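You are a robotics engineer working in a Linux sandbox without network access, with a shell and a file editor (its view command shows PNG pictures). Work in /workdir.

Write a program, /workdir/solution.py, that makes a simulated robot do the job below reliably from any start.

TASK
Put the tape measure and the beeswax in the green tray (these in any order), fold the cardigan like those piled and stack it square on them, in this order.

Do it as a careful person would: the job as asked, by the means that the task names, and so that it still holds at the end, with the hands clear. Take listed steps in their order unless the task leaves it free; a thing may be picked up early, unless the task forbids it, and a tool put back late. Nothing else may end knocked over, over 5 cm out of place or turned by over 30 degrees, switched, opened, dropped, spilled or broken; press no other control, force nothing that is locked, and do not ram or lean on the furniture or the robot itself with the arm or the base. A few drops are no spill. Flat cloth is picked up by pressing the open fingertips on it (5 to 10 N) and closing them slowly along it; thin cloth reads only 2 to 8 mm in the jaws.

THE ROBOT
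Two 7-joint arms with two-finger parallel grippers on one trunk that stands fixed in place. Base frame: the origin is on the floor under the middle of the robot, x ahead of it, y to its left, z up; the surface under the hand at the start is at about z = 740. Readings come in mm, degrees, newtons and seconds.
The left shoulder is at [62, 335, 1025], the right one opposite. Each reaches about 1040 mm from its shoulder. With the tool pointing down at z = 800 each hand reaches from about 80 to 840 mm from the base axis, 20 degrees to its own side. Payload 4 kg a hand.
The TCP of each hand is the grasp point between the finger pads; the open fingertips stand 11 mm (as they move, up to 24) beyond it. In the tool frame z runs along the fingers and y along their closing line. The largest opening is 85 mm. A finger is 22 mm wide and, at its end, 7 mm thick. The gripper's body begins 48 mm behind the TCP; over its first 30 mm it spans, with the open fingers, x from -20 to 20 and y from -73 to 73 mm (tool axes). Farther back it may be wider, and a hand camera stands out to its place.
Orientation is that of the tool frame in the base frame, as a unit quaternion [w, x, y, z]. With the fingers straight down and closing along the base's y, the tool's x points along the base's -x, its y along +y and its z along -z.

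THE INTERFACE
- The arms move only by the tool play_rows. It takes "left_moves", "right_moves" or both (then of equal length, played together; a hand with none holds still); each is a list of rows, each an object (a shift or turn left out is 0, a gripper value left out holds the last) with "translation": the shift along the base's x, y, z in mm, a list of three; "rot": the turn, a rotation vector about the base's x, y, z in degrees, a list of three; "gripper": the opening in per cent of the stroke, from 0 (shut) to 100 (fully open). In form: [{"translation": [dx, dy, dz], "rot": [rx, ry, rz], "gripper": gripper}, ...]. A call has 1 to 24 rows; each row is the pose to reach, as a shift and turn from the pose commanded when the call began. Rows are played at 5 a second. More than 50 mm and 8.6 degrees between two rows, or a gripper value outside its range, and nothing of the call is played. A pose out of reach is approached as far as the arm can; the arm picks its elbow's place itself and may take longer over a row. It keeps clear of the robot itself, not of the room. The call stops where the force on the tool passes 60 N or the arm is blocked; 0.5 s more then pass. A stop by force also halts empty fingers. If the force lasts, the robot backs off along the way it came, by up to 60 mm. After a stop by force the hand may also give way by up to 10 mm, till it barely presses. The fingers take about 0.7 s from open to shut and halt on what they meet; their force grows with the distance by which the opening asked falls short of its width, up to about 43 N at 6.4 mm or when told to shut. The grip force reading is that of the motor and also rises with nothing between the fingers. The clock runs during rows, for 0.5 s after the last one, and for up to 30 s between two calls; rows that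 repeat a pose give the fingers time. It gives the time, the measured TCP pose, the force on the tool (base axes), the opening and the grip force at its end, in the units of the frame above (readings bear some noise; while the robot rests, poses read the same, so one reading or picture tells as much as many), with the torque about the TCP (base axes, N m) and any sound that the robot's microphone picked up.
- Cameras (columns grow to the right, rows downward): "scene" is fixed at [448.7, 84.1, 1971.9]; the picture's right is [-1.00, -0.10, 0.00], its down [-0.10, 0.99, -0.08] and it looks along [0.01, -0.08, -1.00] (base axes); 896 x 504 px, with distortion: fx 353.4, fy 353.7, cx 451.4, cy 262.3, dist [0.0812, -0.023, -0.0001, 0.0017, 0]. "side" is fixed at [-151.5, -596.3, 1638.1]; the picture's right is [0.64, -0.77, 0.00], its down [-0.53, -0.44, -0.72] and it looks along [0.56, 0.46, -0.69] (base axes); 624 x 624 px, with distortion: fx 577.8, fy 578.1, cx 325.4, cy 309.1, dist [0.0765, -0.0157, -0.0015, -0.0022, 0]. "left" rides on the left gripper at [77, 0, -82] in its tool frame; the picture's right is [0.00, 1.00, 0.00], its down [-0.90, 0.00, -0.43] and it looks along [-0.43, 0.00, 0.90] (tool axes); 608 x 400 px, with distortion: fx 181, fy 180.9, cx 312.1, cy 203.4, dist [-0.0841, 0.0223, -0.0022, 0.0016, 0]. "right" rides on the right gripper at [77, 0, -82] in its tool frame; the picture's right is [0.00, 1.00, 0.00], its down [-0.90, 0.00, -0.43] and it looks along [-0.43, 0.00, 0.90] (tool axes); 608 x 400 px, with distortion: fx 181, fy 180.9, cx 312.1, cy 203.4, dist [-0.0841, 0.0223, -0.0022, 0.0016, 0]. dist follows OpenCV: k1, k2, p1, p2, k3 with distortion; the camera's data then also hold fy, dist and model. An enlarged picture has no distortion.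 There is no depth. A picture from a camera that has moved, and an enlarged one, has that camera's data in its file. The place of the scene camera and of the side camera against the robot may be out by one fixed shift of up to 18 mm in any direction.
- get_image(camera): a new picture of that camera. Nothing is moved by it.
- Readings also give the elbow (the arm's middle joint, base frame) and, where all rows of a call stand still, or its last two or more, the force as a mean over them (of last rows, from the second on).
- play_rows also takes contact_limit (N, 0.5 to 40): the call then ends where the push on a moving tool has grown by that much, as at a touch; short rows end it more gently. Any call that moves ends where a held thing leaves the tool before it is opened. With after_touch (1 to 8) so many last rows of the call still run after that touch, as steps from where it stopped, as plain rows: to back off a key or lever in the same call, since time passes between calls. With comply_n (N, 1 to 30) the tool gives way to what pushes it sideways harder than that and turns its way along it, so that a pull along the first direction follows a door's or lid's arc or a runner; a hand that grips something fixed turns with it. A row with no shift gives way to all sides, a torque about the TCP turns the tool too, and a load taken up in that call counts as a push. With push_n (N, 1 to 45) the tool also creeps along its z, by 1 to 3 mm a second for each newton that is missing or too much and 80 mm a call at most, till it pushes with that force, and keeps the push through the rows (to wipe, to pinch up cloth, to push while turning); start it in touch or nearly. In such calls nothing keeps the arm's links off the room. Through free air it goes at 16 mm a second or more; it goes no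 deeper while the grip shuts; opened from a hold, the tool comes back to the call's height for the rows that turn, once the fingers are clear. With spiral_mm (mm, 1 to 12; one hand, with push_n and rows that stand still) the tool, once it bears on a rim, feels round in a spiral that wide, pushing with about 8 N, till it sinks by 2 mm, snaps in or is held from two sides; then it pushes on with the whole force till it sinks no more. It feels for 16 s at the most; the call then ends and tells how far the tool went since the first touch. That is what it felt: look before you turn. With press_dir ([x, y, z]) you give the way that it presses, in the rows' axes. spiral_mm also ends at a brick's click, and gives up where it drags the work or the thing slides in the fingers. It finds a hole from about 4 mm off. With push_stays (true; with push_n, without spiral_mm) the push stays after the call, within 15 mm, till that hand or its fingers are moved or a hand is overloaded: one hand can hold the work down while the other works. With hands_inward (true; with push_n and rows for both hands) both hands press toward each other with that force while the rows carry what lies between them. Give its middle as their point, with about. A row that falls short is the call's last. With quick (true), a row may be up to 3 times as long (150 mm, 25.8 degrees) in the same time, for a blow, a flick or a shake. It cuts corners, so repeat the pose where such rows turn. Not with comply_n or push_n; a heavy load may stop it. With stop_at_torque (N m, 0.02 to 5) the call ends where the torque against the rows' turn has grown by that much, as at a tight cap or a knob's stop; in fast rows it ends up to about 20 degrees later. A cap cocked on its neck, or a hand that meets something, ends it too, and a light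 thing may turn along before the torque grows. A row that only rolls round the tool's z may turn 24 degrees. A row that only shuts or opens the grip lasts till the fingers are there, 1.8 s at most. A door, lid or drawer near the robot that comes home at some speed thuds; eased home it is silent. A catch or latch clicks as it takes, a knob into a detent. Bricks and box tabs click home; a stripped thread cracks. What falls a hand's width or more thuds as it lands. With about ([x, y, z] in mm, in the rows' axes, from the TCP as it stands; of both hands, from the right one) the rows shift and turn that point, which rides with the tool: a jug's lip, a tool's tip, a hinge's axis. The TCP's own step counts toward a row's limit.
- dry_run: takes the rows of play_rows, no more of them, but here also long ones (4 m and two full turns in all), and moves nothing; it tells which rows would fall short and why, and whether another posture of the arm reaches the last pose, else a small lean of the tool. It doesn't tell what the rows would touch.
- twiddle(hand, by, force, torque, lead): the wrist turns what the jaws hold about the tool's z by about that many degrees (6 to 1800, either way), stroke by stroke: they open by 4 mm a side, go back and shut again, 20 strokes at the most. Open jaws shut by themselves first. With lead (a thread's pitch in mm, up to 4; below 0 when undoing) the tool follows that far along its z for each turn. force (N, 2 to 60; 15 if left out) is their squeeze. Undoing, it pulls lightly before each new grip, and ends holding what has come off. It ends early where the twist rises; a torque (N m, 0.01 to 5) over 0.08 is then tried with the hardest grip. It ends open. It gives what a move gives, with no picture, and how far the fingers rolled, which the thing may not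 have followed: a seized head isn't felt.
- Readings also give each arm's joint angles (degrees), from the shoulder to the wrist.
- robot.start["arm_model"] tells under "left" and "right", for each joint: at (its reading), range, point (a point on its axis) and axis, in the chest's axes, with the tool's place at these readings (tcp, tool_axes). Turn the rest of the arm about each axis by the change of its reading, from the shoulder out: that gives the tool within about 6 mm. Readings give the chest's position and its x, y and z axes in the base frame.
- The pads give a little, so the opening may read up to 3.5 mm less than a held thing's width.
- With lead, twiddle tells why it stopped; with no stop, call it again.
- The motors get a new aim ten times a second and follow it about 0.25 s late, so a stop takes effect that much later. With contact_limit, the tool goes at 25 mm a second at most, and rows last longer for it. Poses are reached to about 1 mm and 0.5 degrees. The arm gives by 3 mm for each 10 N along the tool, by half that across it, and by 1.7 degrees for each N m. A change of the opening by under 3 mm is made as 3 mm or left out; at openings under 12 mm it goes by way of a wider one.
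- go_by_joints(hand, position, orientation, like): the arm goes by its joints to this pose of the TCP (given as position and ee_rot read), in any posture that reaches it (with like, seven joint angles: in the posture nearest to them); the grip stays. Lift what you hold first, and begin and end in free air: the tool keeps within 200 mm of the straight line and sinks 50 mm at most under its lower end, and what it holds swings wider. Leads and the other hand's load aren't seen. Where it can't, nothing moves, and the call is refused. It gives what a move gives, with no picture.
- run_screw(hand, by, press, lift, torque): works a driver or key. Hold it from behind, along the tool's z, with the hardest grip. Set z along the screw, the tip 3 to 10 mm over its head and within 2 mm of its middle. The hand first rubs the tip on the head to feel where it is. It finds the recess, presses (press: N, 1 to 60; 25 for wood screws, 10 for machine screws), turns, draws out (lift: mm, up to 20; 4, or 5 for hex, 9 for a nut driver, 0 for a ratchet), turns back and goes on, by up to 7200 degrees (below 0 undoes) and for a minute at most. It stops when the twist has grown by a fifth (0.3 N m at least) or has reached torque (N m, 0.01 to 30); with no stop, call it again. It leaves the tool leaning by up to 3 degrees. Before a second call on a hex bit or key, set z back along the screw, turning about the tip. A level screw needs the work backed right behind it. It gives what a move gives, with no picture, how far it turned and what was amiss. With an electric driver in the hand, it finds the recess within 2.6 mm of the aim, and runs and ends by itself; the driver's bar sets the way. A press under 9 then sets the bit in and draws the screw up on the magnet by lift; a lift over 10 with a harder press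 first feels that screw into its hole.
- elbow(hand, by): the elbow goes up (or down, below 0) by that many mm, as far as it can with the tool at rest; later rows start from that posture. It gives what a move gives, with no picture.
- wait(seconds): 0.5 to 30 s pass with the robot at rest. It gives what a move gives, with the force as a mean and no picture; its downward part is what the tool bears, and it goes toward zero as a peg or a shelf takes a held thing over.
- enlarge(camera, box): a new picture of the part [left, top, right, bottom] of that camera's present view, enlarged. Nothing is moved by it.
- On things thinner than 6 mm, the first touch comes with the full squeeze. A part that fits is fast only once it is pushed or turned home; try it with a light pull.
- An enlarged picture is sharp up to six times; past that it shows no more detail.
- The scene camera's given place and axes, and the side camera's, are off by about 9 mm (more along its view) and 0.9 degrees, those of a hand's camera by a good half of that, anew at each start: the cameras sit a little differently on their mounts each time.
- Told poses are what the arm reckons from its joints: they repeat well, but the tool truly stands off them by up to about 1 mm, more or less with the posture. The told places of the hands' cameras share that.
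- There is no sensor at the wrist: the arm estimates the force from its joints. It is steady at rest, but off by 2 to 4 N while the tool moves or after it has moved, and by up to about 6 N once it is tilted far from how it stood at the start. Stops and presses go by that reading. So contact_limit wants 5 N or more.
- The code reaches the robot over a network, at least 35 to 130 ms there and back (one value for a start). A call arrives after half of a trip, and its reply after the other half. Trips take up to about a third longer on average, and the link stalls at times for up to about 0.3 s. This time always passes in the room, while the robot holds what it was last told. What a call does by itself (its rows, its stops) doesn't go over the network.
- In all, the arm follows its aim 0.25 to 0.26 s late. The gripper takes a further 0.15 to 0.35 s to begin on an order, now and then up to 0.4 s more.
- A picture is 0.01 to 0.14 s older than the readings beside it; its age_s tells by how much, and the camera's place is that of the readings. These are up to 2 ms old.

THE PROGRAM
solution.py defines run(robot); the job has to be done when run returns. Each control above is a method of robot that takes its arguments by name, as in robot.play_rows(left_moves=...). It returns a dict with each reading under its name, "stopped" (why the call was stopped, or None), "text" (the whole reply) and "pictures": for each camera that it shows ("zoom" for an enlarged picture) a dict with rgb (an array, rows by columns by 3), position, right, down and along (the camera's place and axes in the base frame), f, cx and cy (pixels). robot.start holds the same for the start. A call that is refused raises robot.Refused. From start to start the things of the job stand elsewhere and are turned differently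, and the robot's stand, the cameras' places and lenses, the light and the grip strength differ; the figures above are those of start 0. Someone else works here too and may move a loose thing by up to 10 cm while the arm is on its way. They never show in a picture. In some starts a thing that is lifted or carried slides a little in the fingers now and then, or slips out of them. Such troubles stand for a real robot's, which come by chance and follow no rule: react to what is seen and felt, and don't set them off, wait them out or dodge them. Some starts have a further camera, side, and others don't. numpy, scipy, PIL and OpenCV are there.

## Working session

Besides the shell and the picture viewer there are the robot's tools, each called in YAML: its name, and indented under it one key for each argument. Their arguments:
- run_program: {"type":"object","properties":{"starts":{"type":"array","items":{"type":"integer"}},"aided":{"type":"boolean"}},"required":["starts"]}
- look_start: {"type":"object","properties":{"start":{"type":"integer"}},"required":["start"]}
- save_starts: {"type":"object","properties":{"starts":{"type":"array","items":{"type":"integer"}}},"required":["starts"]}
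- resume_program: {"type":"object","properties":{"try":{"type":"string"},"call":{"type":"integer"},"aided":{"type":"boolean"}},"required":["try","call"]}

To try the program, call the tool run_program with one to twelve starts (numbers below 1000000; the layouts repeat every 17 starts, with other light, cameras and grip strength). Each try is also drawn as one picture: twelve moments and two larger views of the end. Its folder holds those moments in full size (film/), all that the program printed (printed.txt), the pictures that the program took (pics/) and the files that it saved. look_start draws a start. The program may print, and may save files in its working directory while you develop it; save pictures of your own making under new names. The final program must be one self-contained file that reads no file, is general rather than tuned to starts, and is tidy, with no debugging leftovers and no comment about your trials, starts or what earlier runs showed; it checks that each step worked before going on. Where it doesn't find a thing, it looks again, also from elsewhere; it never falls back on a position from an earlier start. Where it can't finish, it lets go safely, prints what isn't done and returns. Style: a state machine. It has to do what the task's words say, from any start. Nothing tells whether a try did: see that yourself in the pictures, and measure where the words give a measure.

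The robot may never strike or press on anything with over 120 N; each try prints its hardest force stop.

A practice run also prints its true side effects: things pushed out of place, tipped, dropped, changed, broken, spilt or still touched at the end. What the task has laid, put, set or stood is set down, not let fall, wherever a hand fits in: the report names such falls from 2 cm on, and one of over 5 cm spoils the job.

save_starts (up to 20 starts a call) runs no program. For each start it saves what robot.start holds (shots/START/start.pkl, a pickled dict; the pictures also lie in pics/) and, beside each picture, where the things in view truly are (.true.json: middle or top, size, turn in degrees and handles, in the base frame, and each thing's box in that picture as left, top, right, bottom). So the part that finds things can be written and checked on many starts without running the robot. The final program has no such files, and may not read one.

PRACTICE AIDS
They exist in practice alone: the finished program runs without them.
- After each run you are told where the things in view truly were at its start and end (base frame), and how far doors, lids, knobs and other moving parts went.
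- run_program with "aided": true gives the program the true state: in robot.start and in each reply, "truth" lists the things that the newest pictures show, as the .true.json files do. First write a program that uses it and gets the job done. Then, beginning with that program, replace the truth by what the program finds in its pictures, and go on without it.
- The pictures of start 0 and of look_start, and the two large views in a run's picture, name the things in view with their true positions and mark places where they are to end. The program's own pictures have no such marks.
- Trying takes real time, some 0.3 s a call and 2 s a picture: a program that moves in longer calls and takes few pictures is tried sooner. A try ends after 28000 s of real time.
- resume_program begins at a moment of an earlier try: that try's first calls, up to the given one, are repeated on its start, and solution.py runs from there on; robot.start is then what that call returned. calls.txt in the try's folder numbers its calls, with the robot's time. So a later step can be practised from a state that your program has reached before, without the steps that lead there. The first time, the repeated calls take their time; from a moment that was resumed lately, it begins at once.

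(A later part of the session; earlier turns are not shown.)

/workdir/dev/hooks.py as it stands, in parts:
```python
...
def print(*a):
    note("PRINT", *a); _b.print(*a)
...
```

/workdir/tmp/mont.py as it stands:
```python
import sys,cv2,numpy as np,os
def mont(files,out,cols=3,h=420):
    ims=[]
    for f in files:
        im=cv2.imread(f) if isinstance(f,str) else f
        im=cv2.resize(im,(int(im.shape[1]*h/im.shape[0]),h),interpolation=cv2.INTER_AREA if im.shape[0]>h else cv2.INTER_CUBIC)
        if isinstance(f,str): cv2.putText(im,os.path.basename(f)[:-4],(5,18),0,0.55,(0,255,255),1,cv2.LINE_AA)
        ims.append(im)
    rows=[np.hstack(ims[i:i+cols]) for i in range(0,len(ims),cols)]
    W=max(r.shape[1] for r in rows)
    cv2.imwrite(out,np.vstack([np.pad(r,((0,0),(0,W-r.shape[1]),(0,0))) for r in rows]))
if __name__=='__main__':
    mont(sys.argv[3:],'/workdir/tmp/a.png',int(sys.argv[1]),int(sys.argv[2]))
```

View /workdir/tmp/a.png

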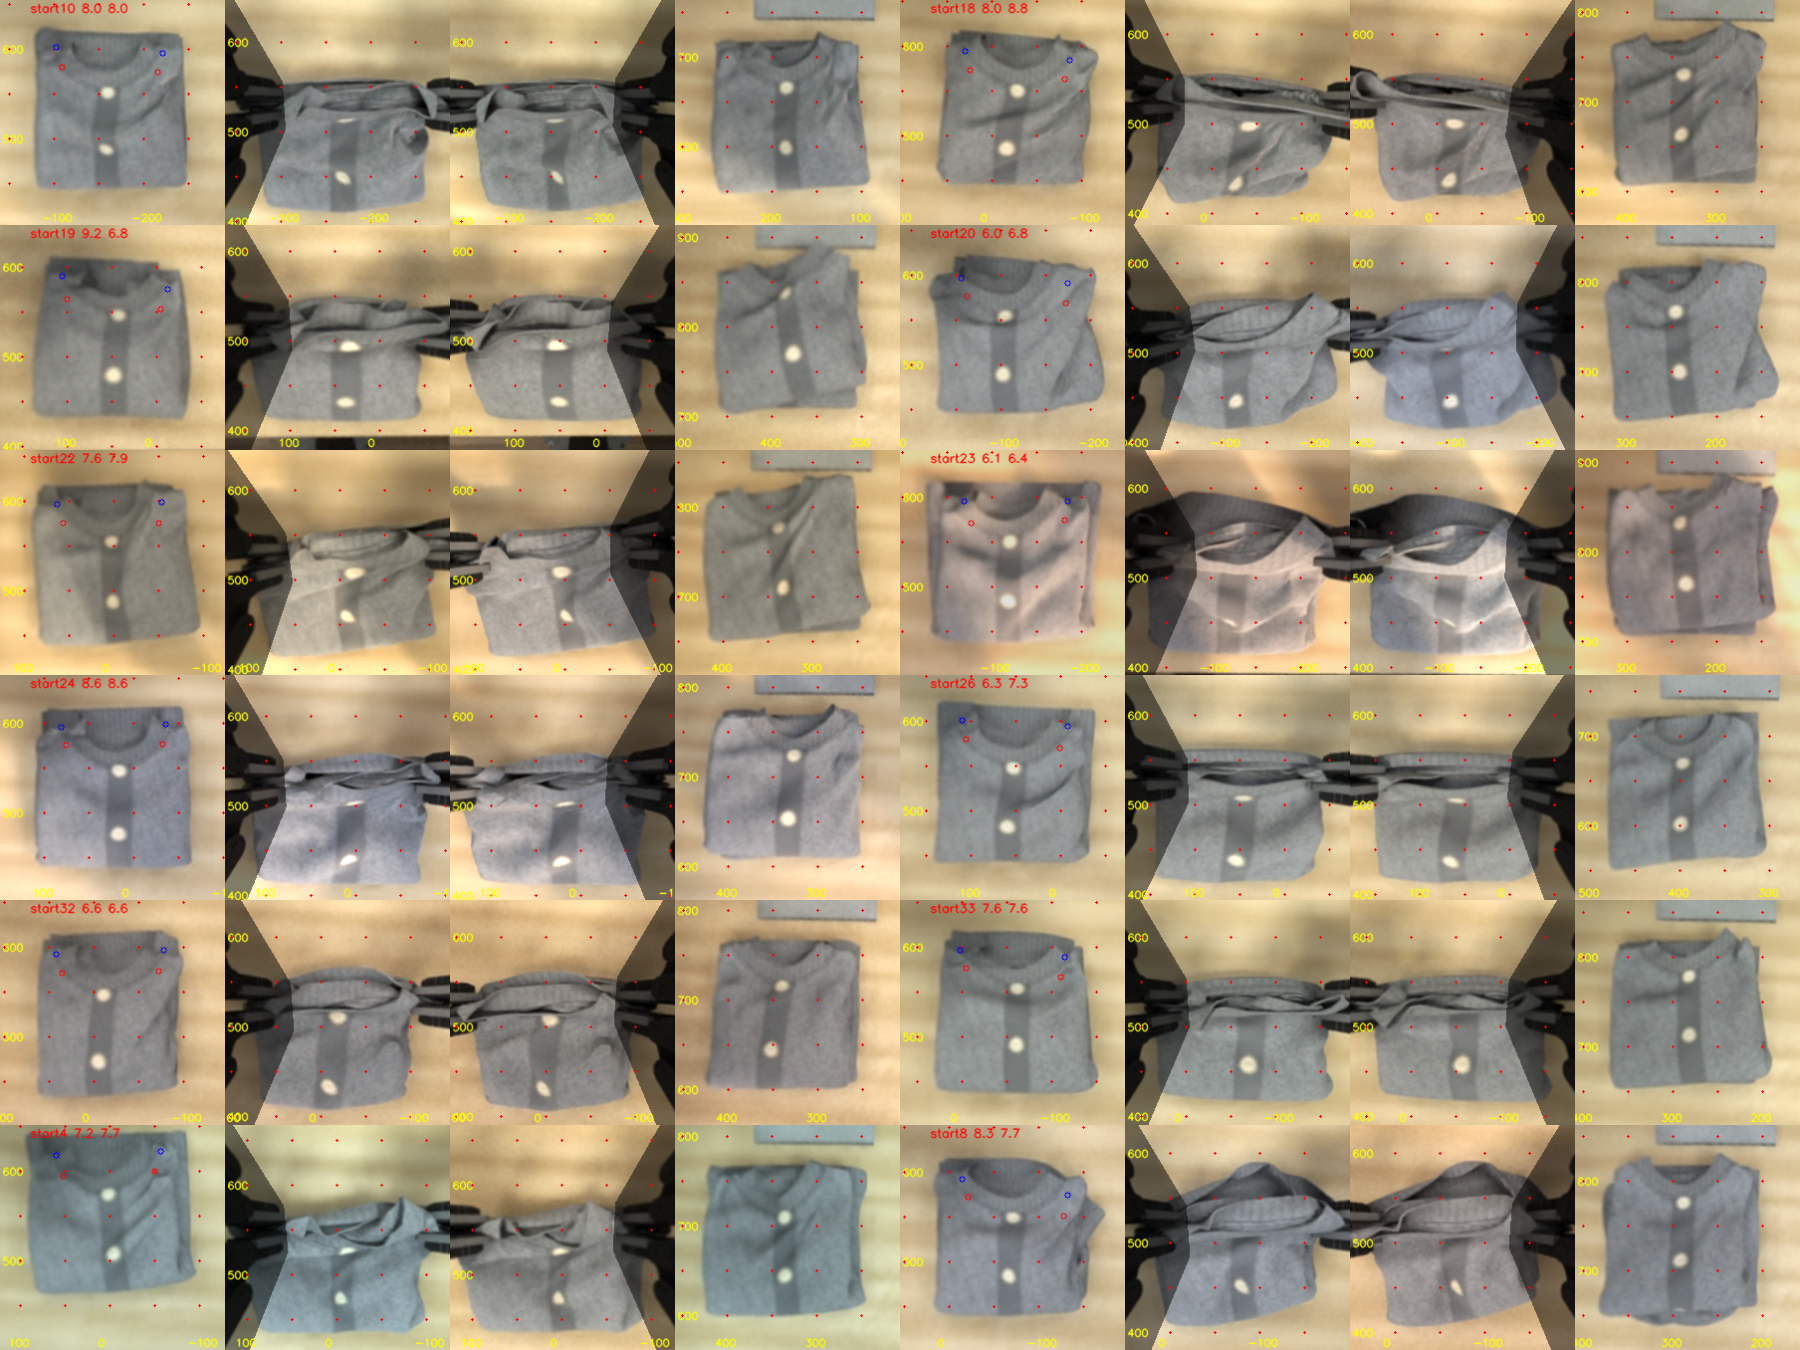

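```bash
cd /workdir; cat tmp/end.py tmp/hem.py tmp/vw.py; cat dev/hooks.py dev/probe.py; python3 tmp/end.py 031
```

```text
"""end.py TRY... : final views"""
exec(open('/workdir/tmp/vw.py').read().split("if __name__")[0])
import os
ims=[]; H=300
for t in sys.argv[1:]:
  for d in sorted(glob.glob(f'/workdir/runs/{t}*')):
    t=d.split('/')[-1]
    def one(pat,k,r,z=None):
        fs=sorted(glob.glob(f'{d}/v*_{pat}.pkl'))
        if not fs: return np.zeros((H,H,3),np.uint8)
        v=getview(t+'/',fs[max(-len(fs),min(k,len(fs)-1))].split('/')[-1][1:3],z,r,2*r/H); v.name=t; return draw(v,lines=False)
    ims+=[one('fold_sides',0,240),one('fold_in_half',0,210),one('stack',3,140) if len(glob.glob(f'{d}/v*_check_stack.pkl'))==0 else one('[0-9]*',0,1) if 0 else one('stack',3,140),one('check_stack',0,140,812)]
    if os.path.exists(d+'/end_side.png'):
        p=pickle.load(open(d+'/end_left.pkl','rb'))['rgb'][:,:,::-1]
        ims+=[cv2.resize(cv2.imread(d+'/end_side.png'),(H,H),interpolation=cv2.INTER_AREA),cv2.resize(np.ascontiguousarray(p[30:230,212:412]),(H,H))]
    else: ims+=[np.zeros((H,H,3),np.uint8)]*2
mont(ims,'/workdir/tmp/b.png',6,H)
exec(open('/workdir/tmp/vw.py').read().split("if __name__")[0])
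import re
ims=[]; H=225
for d in sorted(x for a in sys.argv[1:] for x in glob.glob(f'/workdir/runs/{a}*')):
    t=d.split('/')[-1]; L=open(d+'/log.txt').read().split('\n'); st=''
    for i,l in enumerate(L):
        if l.startswith('  view'): n,st=l.split()[1][1:].split('_',1)
        if 'push_n' in l and st=='stack':
            P=np.array([[float(x) for x in m.split()] for k in (i-1,i) for m in re.findall(r'\| [lr] \[([^\]]*)\]',L[k])])
            v=getview(t+'/',n,750,125,250/H); v.name=t[4:]+' '+' '.join(re.findall(r'w(\d+\.\d)',l)); im=draw(v,lines=False)
            for k,p in enumerate(P):
                a,b=(v.grid[-1,-1]-p[:2])/v.cell; cv2.circle(im,(int(b),int(a)),3,(255,0,0) if k<len(P)/2 else (0,0,255),1)
            ims.append(im)
            for k in (1,2):
                try: v=getview(t+'/',int(n)+k,None,125,250/H,P[2:].mean(0)-[55,0,0]); v.name=''; ims.append(draw(v,lines=False))
                except Exception: ims.append(im*0)
            fs=sorted(glob.glob(f'{d}/v*_check_stack.pkl'))
            if fs: v=getview(t+'/',fs[0].split('/')[-1][1:3],None,125,250/H); v.name=''; ims.append(draw(v,lines=False))
            else: ims.append(im*0)
            break
mont(ims,'/workdir/tmp/a.png',8,H)
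"""vw.py out cols h TRY:n,n,n ... : draws saved views"""
import sys,glob,pickle; sys.path.insert(0,'/workdir/tmp')
from mont import mont
for f in sorted(glob.glob('/workdir/src/*.py')): exec(open(f).read())
np.set_printoptions(precision=1,suppress=True,linewidth=200)
def getview(t,n,z=None,radius=None,cell=1.5,place=None):
    f=glob.glob(f'/workdir/runs/{t}/v{int(n):02d}_*.pkl')[0]; d=pickle.load(open(f,'rb'))
    v=View(Camera(d['pic'],d['opening'],d['mount']),z or d['z'],d['place'] if place is None else place,radius or d['radius'],d['edge'],cell); v.name=f.split('/')[-2]+' '+f.split('/')[-1][:-4]
    return v
def draw(v,marks=(),lines=True):
    im=np.clip(v.rgb[:,:,::-1]*(200/np.percentile(v.rgb[v.seen],85)),0,255).astype(np.uint8).copy(); im[~v.seen]//=2
    if lines:
      for n,c in (('grey',(255,0,0)),('orange',(0,0,255)),('yellow',(255,0,255)),('green',(255,255,0))):
        for b in v.blobs(n): cv2.drawContours(im,cv2.findContours(b.astype(np.uint8),cv2.RETR_LIST,cv2.CHAIN_APPROX_NONE)[0],-1,c,1)
      for p in list(v.buttons())+list(marks):
        i,j=(np.array(p)[:2]-v.grid[0,0])/v.cell; cv2.circle(im,(int(j+.5),int(i+.5)),6,(0,0,255),1)
    im=np.ascontiguousarray(im[::-1,::-1]); x1,y1=v.grid[-1,-1]; x0,y0=v.grid[0,0]
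    for x in range(int(np.ceil(x0/50))*50,int(x1),50):
        r=int((x1-x)/v.cell)
        if x%100==0: cv2.putText(im,str(x),(2,r+4),0,0.35,(0,255,255),1,cv2.LINE_AA)
        for y in range(int(np.ceil(y0/50))*50,int(y1),50): cv2.circle(im,(int((y1-y)/v.cell),r),1,(0,0,255),-1)
    for y in range(int(np.ceil(y0/100))*100,int(y1),100): cv2.putText(im,str(y),(int((y1-y)/v.cell)-12,im.shape[0]-4),0,0.35,(0,255,255),1,cv2.LINE_AA)
    cv2.putText(im,v.name,(30,12),0,0.4,(0,0,255),1,cv2.LINE_AA)
    return im
if __name__=='__main__':
    o=dict(a.split('=') for a in sys.argv[1:] if '=' in a); ims=[]
    for a in sys.argv[1:]:
        if '=' in a: continue
        t,ns=a.split(':')
        if not ns[0].isdigit() and ns[0]!='-': ns=[f.split('/')[-1][1:3] for f in sorted(glob.glob(f'/workdir/runs/{t}/v*_{ns}*.pkl'))]
        else: ns=ns.split(',')
        for n in ns:
            if int(n)<0: n=sorted(glob.glob(f'/workdir/runs/{t}/v*.pkl'))[int(n)].split('/')[-1][1:3]
            r=float(o['r']) if 'r' in o else None; h=int(o.get('h',400))
            v=getview(t+'/.',n,float(o['z']) if 'z' in o else None,r) if 0 else None
            d=pickle.load(open(glob.glob(f'/workdir/runs/{t}/v{int(n):02d}_*.pkl')[0],'rb')); rr=r or d['radius']
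            v=View(Camera(d['pic'],d['opening'],d['mount']),float(o.get('z',d['z'])),d['place'],rr,d['edge'],2*rr/h); v.name=f'{t} {n}'
            ims.append(draw(v,lines=o.get('lines','1')=='1'))
    mont(ims,'/workdir/tmp/a.png',int(o.get('c',4)),int(o.get('h',400)))


# ================================================================ development hooks
import time as _time, pickle as _pickle, functools as _ft, builtins as _b, traceback as _tb, base64 as _b64
np.set_printoptions(precision=1, suppress=True, linewidth=200)
_log = open("log.txt", "w"); _t0 = _time.time(); _J = {"n": 0, "calls": 0, "views": []}
def note(*a):
    _log.write(" ".join(("%.1f" % x if isinstance(x, float) else str(x)) for x in a) + "\n"); _log.flush()
def print(*a):
    note("PRINT", *a); _b.print(*a)
def _draw(v):
    im = np.clip(v.rgb[:, :, ::-1] * (190 / np.percentile(v.rgb[v.seen], 85)), 0, 255).astype(np.uint8).copy(); im[~v.seen] //= 2
    return im
_shoot = Eyes.shoot
def _shoot2(self, hand, place, z, radius=300):
    v = _shoot(self, hand, place, z, radius)
    _J["n"] += 1; name = "v%02d_%s" % (_J["n"], _J.get("state", ""))
    note("  view", name, hand, np.array(place, float), z)
    _pickle.dump(dict(pic={k: x for k, x in v.camera.picture.items()}, opening=v.camera.opening, mount=self.mounts[hand], z=z, place=np.array(place, float), radius=radius, edge=self.edge), open(name + ".pkl", "wb"))
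    return v
Eyes.shoot = _shoot2
_play = Arms._play
def _play2(self, rows, **o):
    try:
        return _play(self, rows, **o)
    finally:
        L = self.reading
        note("    play t=%.1f n=%d" % (L["t"], len(next(iter(rows.values())))), *o.items(), L["stopped"] or "", *["| %s %s miss %.0f F%s w%.1f gf%.0f" % (h[0], self.tip(h).round(), np.linalg.norm(self.tip(h) - rows[h][-1].tip), np.round(L[h + "_wrist_force"]), L[h + "_gripper_width"], L[h + "_grip_force"]) for h in rows])
        if not L["stopped"] and "push_n" not in o and any(np.linalg.norm(self.tip(h) - rows[h][-1].tip) > 12 for h in rows):
            note("      TEXT", [l for l in L["text"].split("\n") if "joint" in l or "elbow" in l or not l.startswith(("left_", "right_", "chest", "t:"))])
Arms._play = _play2
class _Count:
    def __init__(s, r): s._r = r
    def __getattr__(s, k):
        f = getattr(s._r, k)
        if k in ("start", "Refused"): return f
        def g(**kw):
            _J["calls"] += 1; return f(**kw)
        return g
def _flat(x):
    if isinstance(x, Frame): return ("F", x.origin.tolist(), float(x.heading))
    if isinstance(x, np.ndarray): return ("A", x.tolist())
    if isinstance(x, np.floating): return float(x)
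    if isinstance(x, tuple): return ("T", [_flat(y) for y in x])
    if isinstance(x, dict): return ("D", {k: _flat(y) for k, y in x.items()})
    return x
def _unflat(x):
    if isinstance(x, tuple) and x[0] == "F": return Frame(x[1], x[2])
    if isinstance(x, tuple) and x[0] == "A": return np.array(x[1])
    if isinstance(x, tuple) and x[0] == "T": return tuple(_unflat(y) for y in x[1])
    if isinstance(x, tuple) and x[0] == "D": return {k: _unflat(y) for k, y in x[1].items()}
    return x
def _wrap(name):
    f = getattr(Job, name)
    @_ft.wraps(f)
    def g(self):
        _J["state"] = name
        mem = {k: _flat(v) for k, v in self.__dict__.items() if k not in ("robot", "arms", "eyes", "loose", "tries")}
        mem["_mounts"] = {h: m.tolist() for h, m in self.eyes.mounts.items()}; mem["_edge"] = float(self.eyes.edge)
        open("states.txt", "a").write(repr((_J["calls"], name, mem)) + "\n")
        note("STATE", name, "call", _J["calls"], "t", self.arms.reading["t"], "real %.0f" % (_time.time() - _t0))
        if name in STOP_AT: return None
        r = f(self)
        if name == "survey": note("  mounts", self.eyes.mounts, "edge", self.eyes.edge, "middle", self.middle, "pile", self.pile)
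        if name == "put_away": note("  tray", self.tray.origin, self.tray.heading)
        return r
    setattr(Job, name, g)
for _n in STATES:
    if callable(getattr(Job, _n, None)): _wrap(_n)
def _zoom(robot, cam, P, half):
    c = robot.start["pictures"].get(cam) or robot.get_image(camera=cam)["pictures"][cam]
    d = np.array(P, float) - c["position"]; z = d @ c["along"]
    u, v = c["cx"] + c["f"] * (d @ c["right"]) / z, c["cy"] + c["f"] * (d @ c["down"]) / z
    k = c["f"] * half / z; H, W = c["rgb"].shape[:2]
    return robot.enlarge(camera=cam, box=[int(max(0, u - k)), int(max(0, v - k)), int(min(W, u + k)), int(min(H, v + k))])
def _finish(job, robot):
    if not job.folded: return
    P = at(job.frame.origin, 805)
    job.arms.move({"left": [Way(at(P, 900) + [-230, 20, 0], leaning(X, 50) * upright(180))]})
    r = robot.get_image(camera="left")
    for t in r.get("truth", []):
        if "cardigan" in t["name"]: note("TRUTH", t)
    _pickle.dump(r["pictures"]["left"], open("end_left.pkl", "wb"))
    job.arms.stand_by()
    r = _zoom(robot, "side", P, 150); cv2.imwrite("end_side.png", r["pictures"]["zoom"]["rgb"][:, :, ::-1])

def run(robot):
    job = Job(_Count(robot)); _J["job"] = job
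    state = "survey"
    if RESUMES and robot.start["t"] > 1:
        _, _J["try"], (_J["calls"], state, mem) = min(RESUMES, key=lambda r: abs(r[0] - robot.start["t"]))
        note("RESUMED", _J["try"], robot.start["t"])
        job.eyes.mounts = {h: np.array(m) for h, m in mem.pop("_mounts").items()}; job.eyes.edge = mem.pop("_edge")
        if state != "put_away": job.loose = []
        for k, v in mem.items(): setattr(job, k, _unflat(v))
    try:
        job.work(getattr(job, state))
    except Exception:
        note(_tb.format_exc()); raise
    try: _finish(job, robot)
    except Exception: note(_tb.format_exc())
    note("END call", _J["calls"], "t", job.arms.reading["t"], "real %.0f" % (_time.time() - _t0))

_fold_over = fold_over
def fold_over(arms, hand, place, target, yaws, height, opening, leave, further=lambda: 0):
    f = _J["job"].frame
    if f: note("  FOLD", hand, np.array(f.local(place)), np.array(f.local(target)), "frame", f.origin)
    def more():
        st = _J["state"]; _J["state"] = "held"
        m = further(); _J["state"] = st
        if m: note("  FURTHER", float(m))
        return m
    _fold_over(arms, hand, place, target, yaws, height, opening, leave, more)
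_outline = Job.outline
def _outline2(self, hand, aside):
    u, v = _outline(self, hand, aside)
    note("  EDGES L", *[int(v[abs(u - t) < 5].max(initial=0)) for t in range(30, 340, 50)], "R", *[int(-v[abs(u - t) < 5].min(initial=0)) for t in range(30, 340, 50)], "len %.0f %.0f" % (u.min(), u.max()))
    return u, v
Job.outline = _outline2
```

```bash
cd /workdir; python3 -c "
from PIL import Image
im=Image.open('tmp/b.png'); print(im.size)
for i in range(3): im.crop((0,1200*i,1800,1200*i+1200)).save(f'tmp/b{i+1}.png')"
```

```text
(1800, 3600)
```

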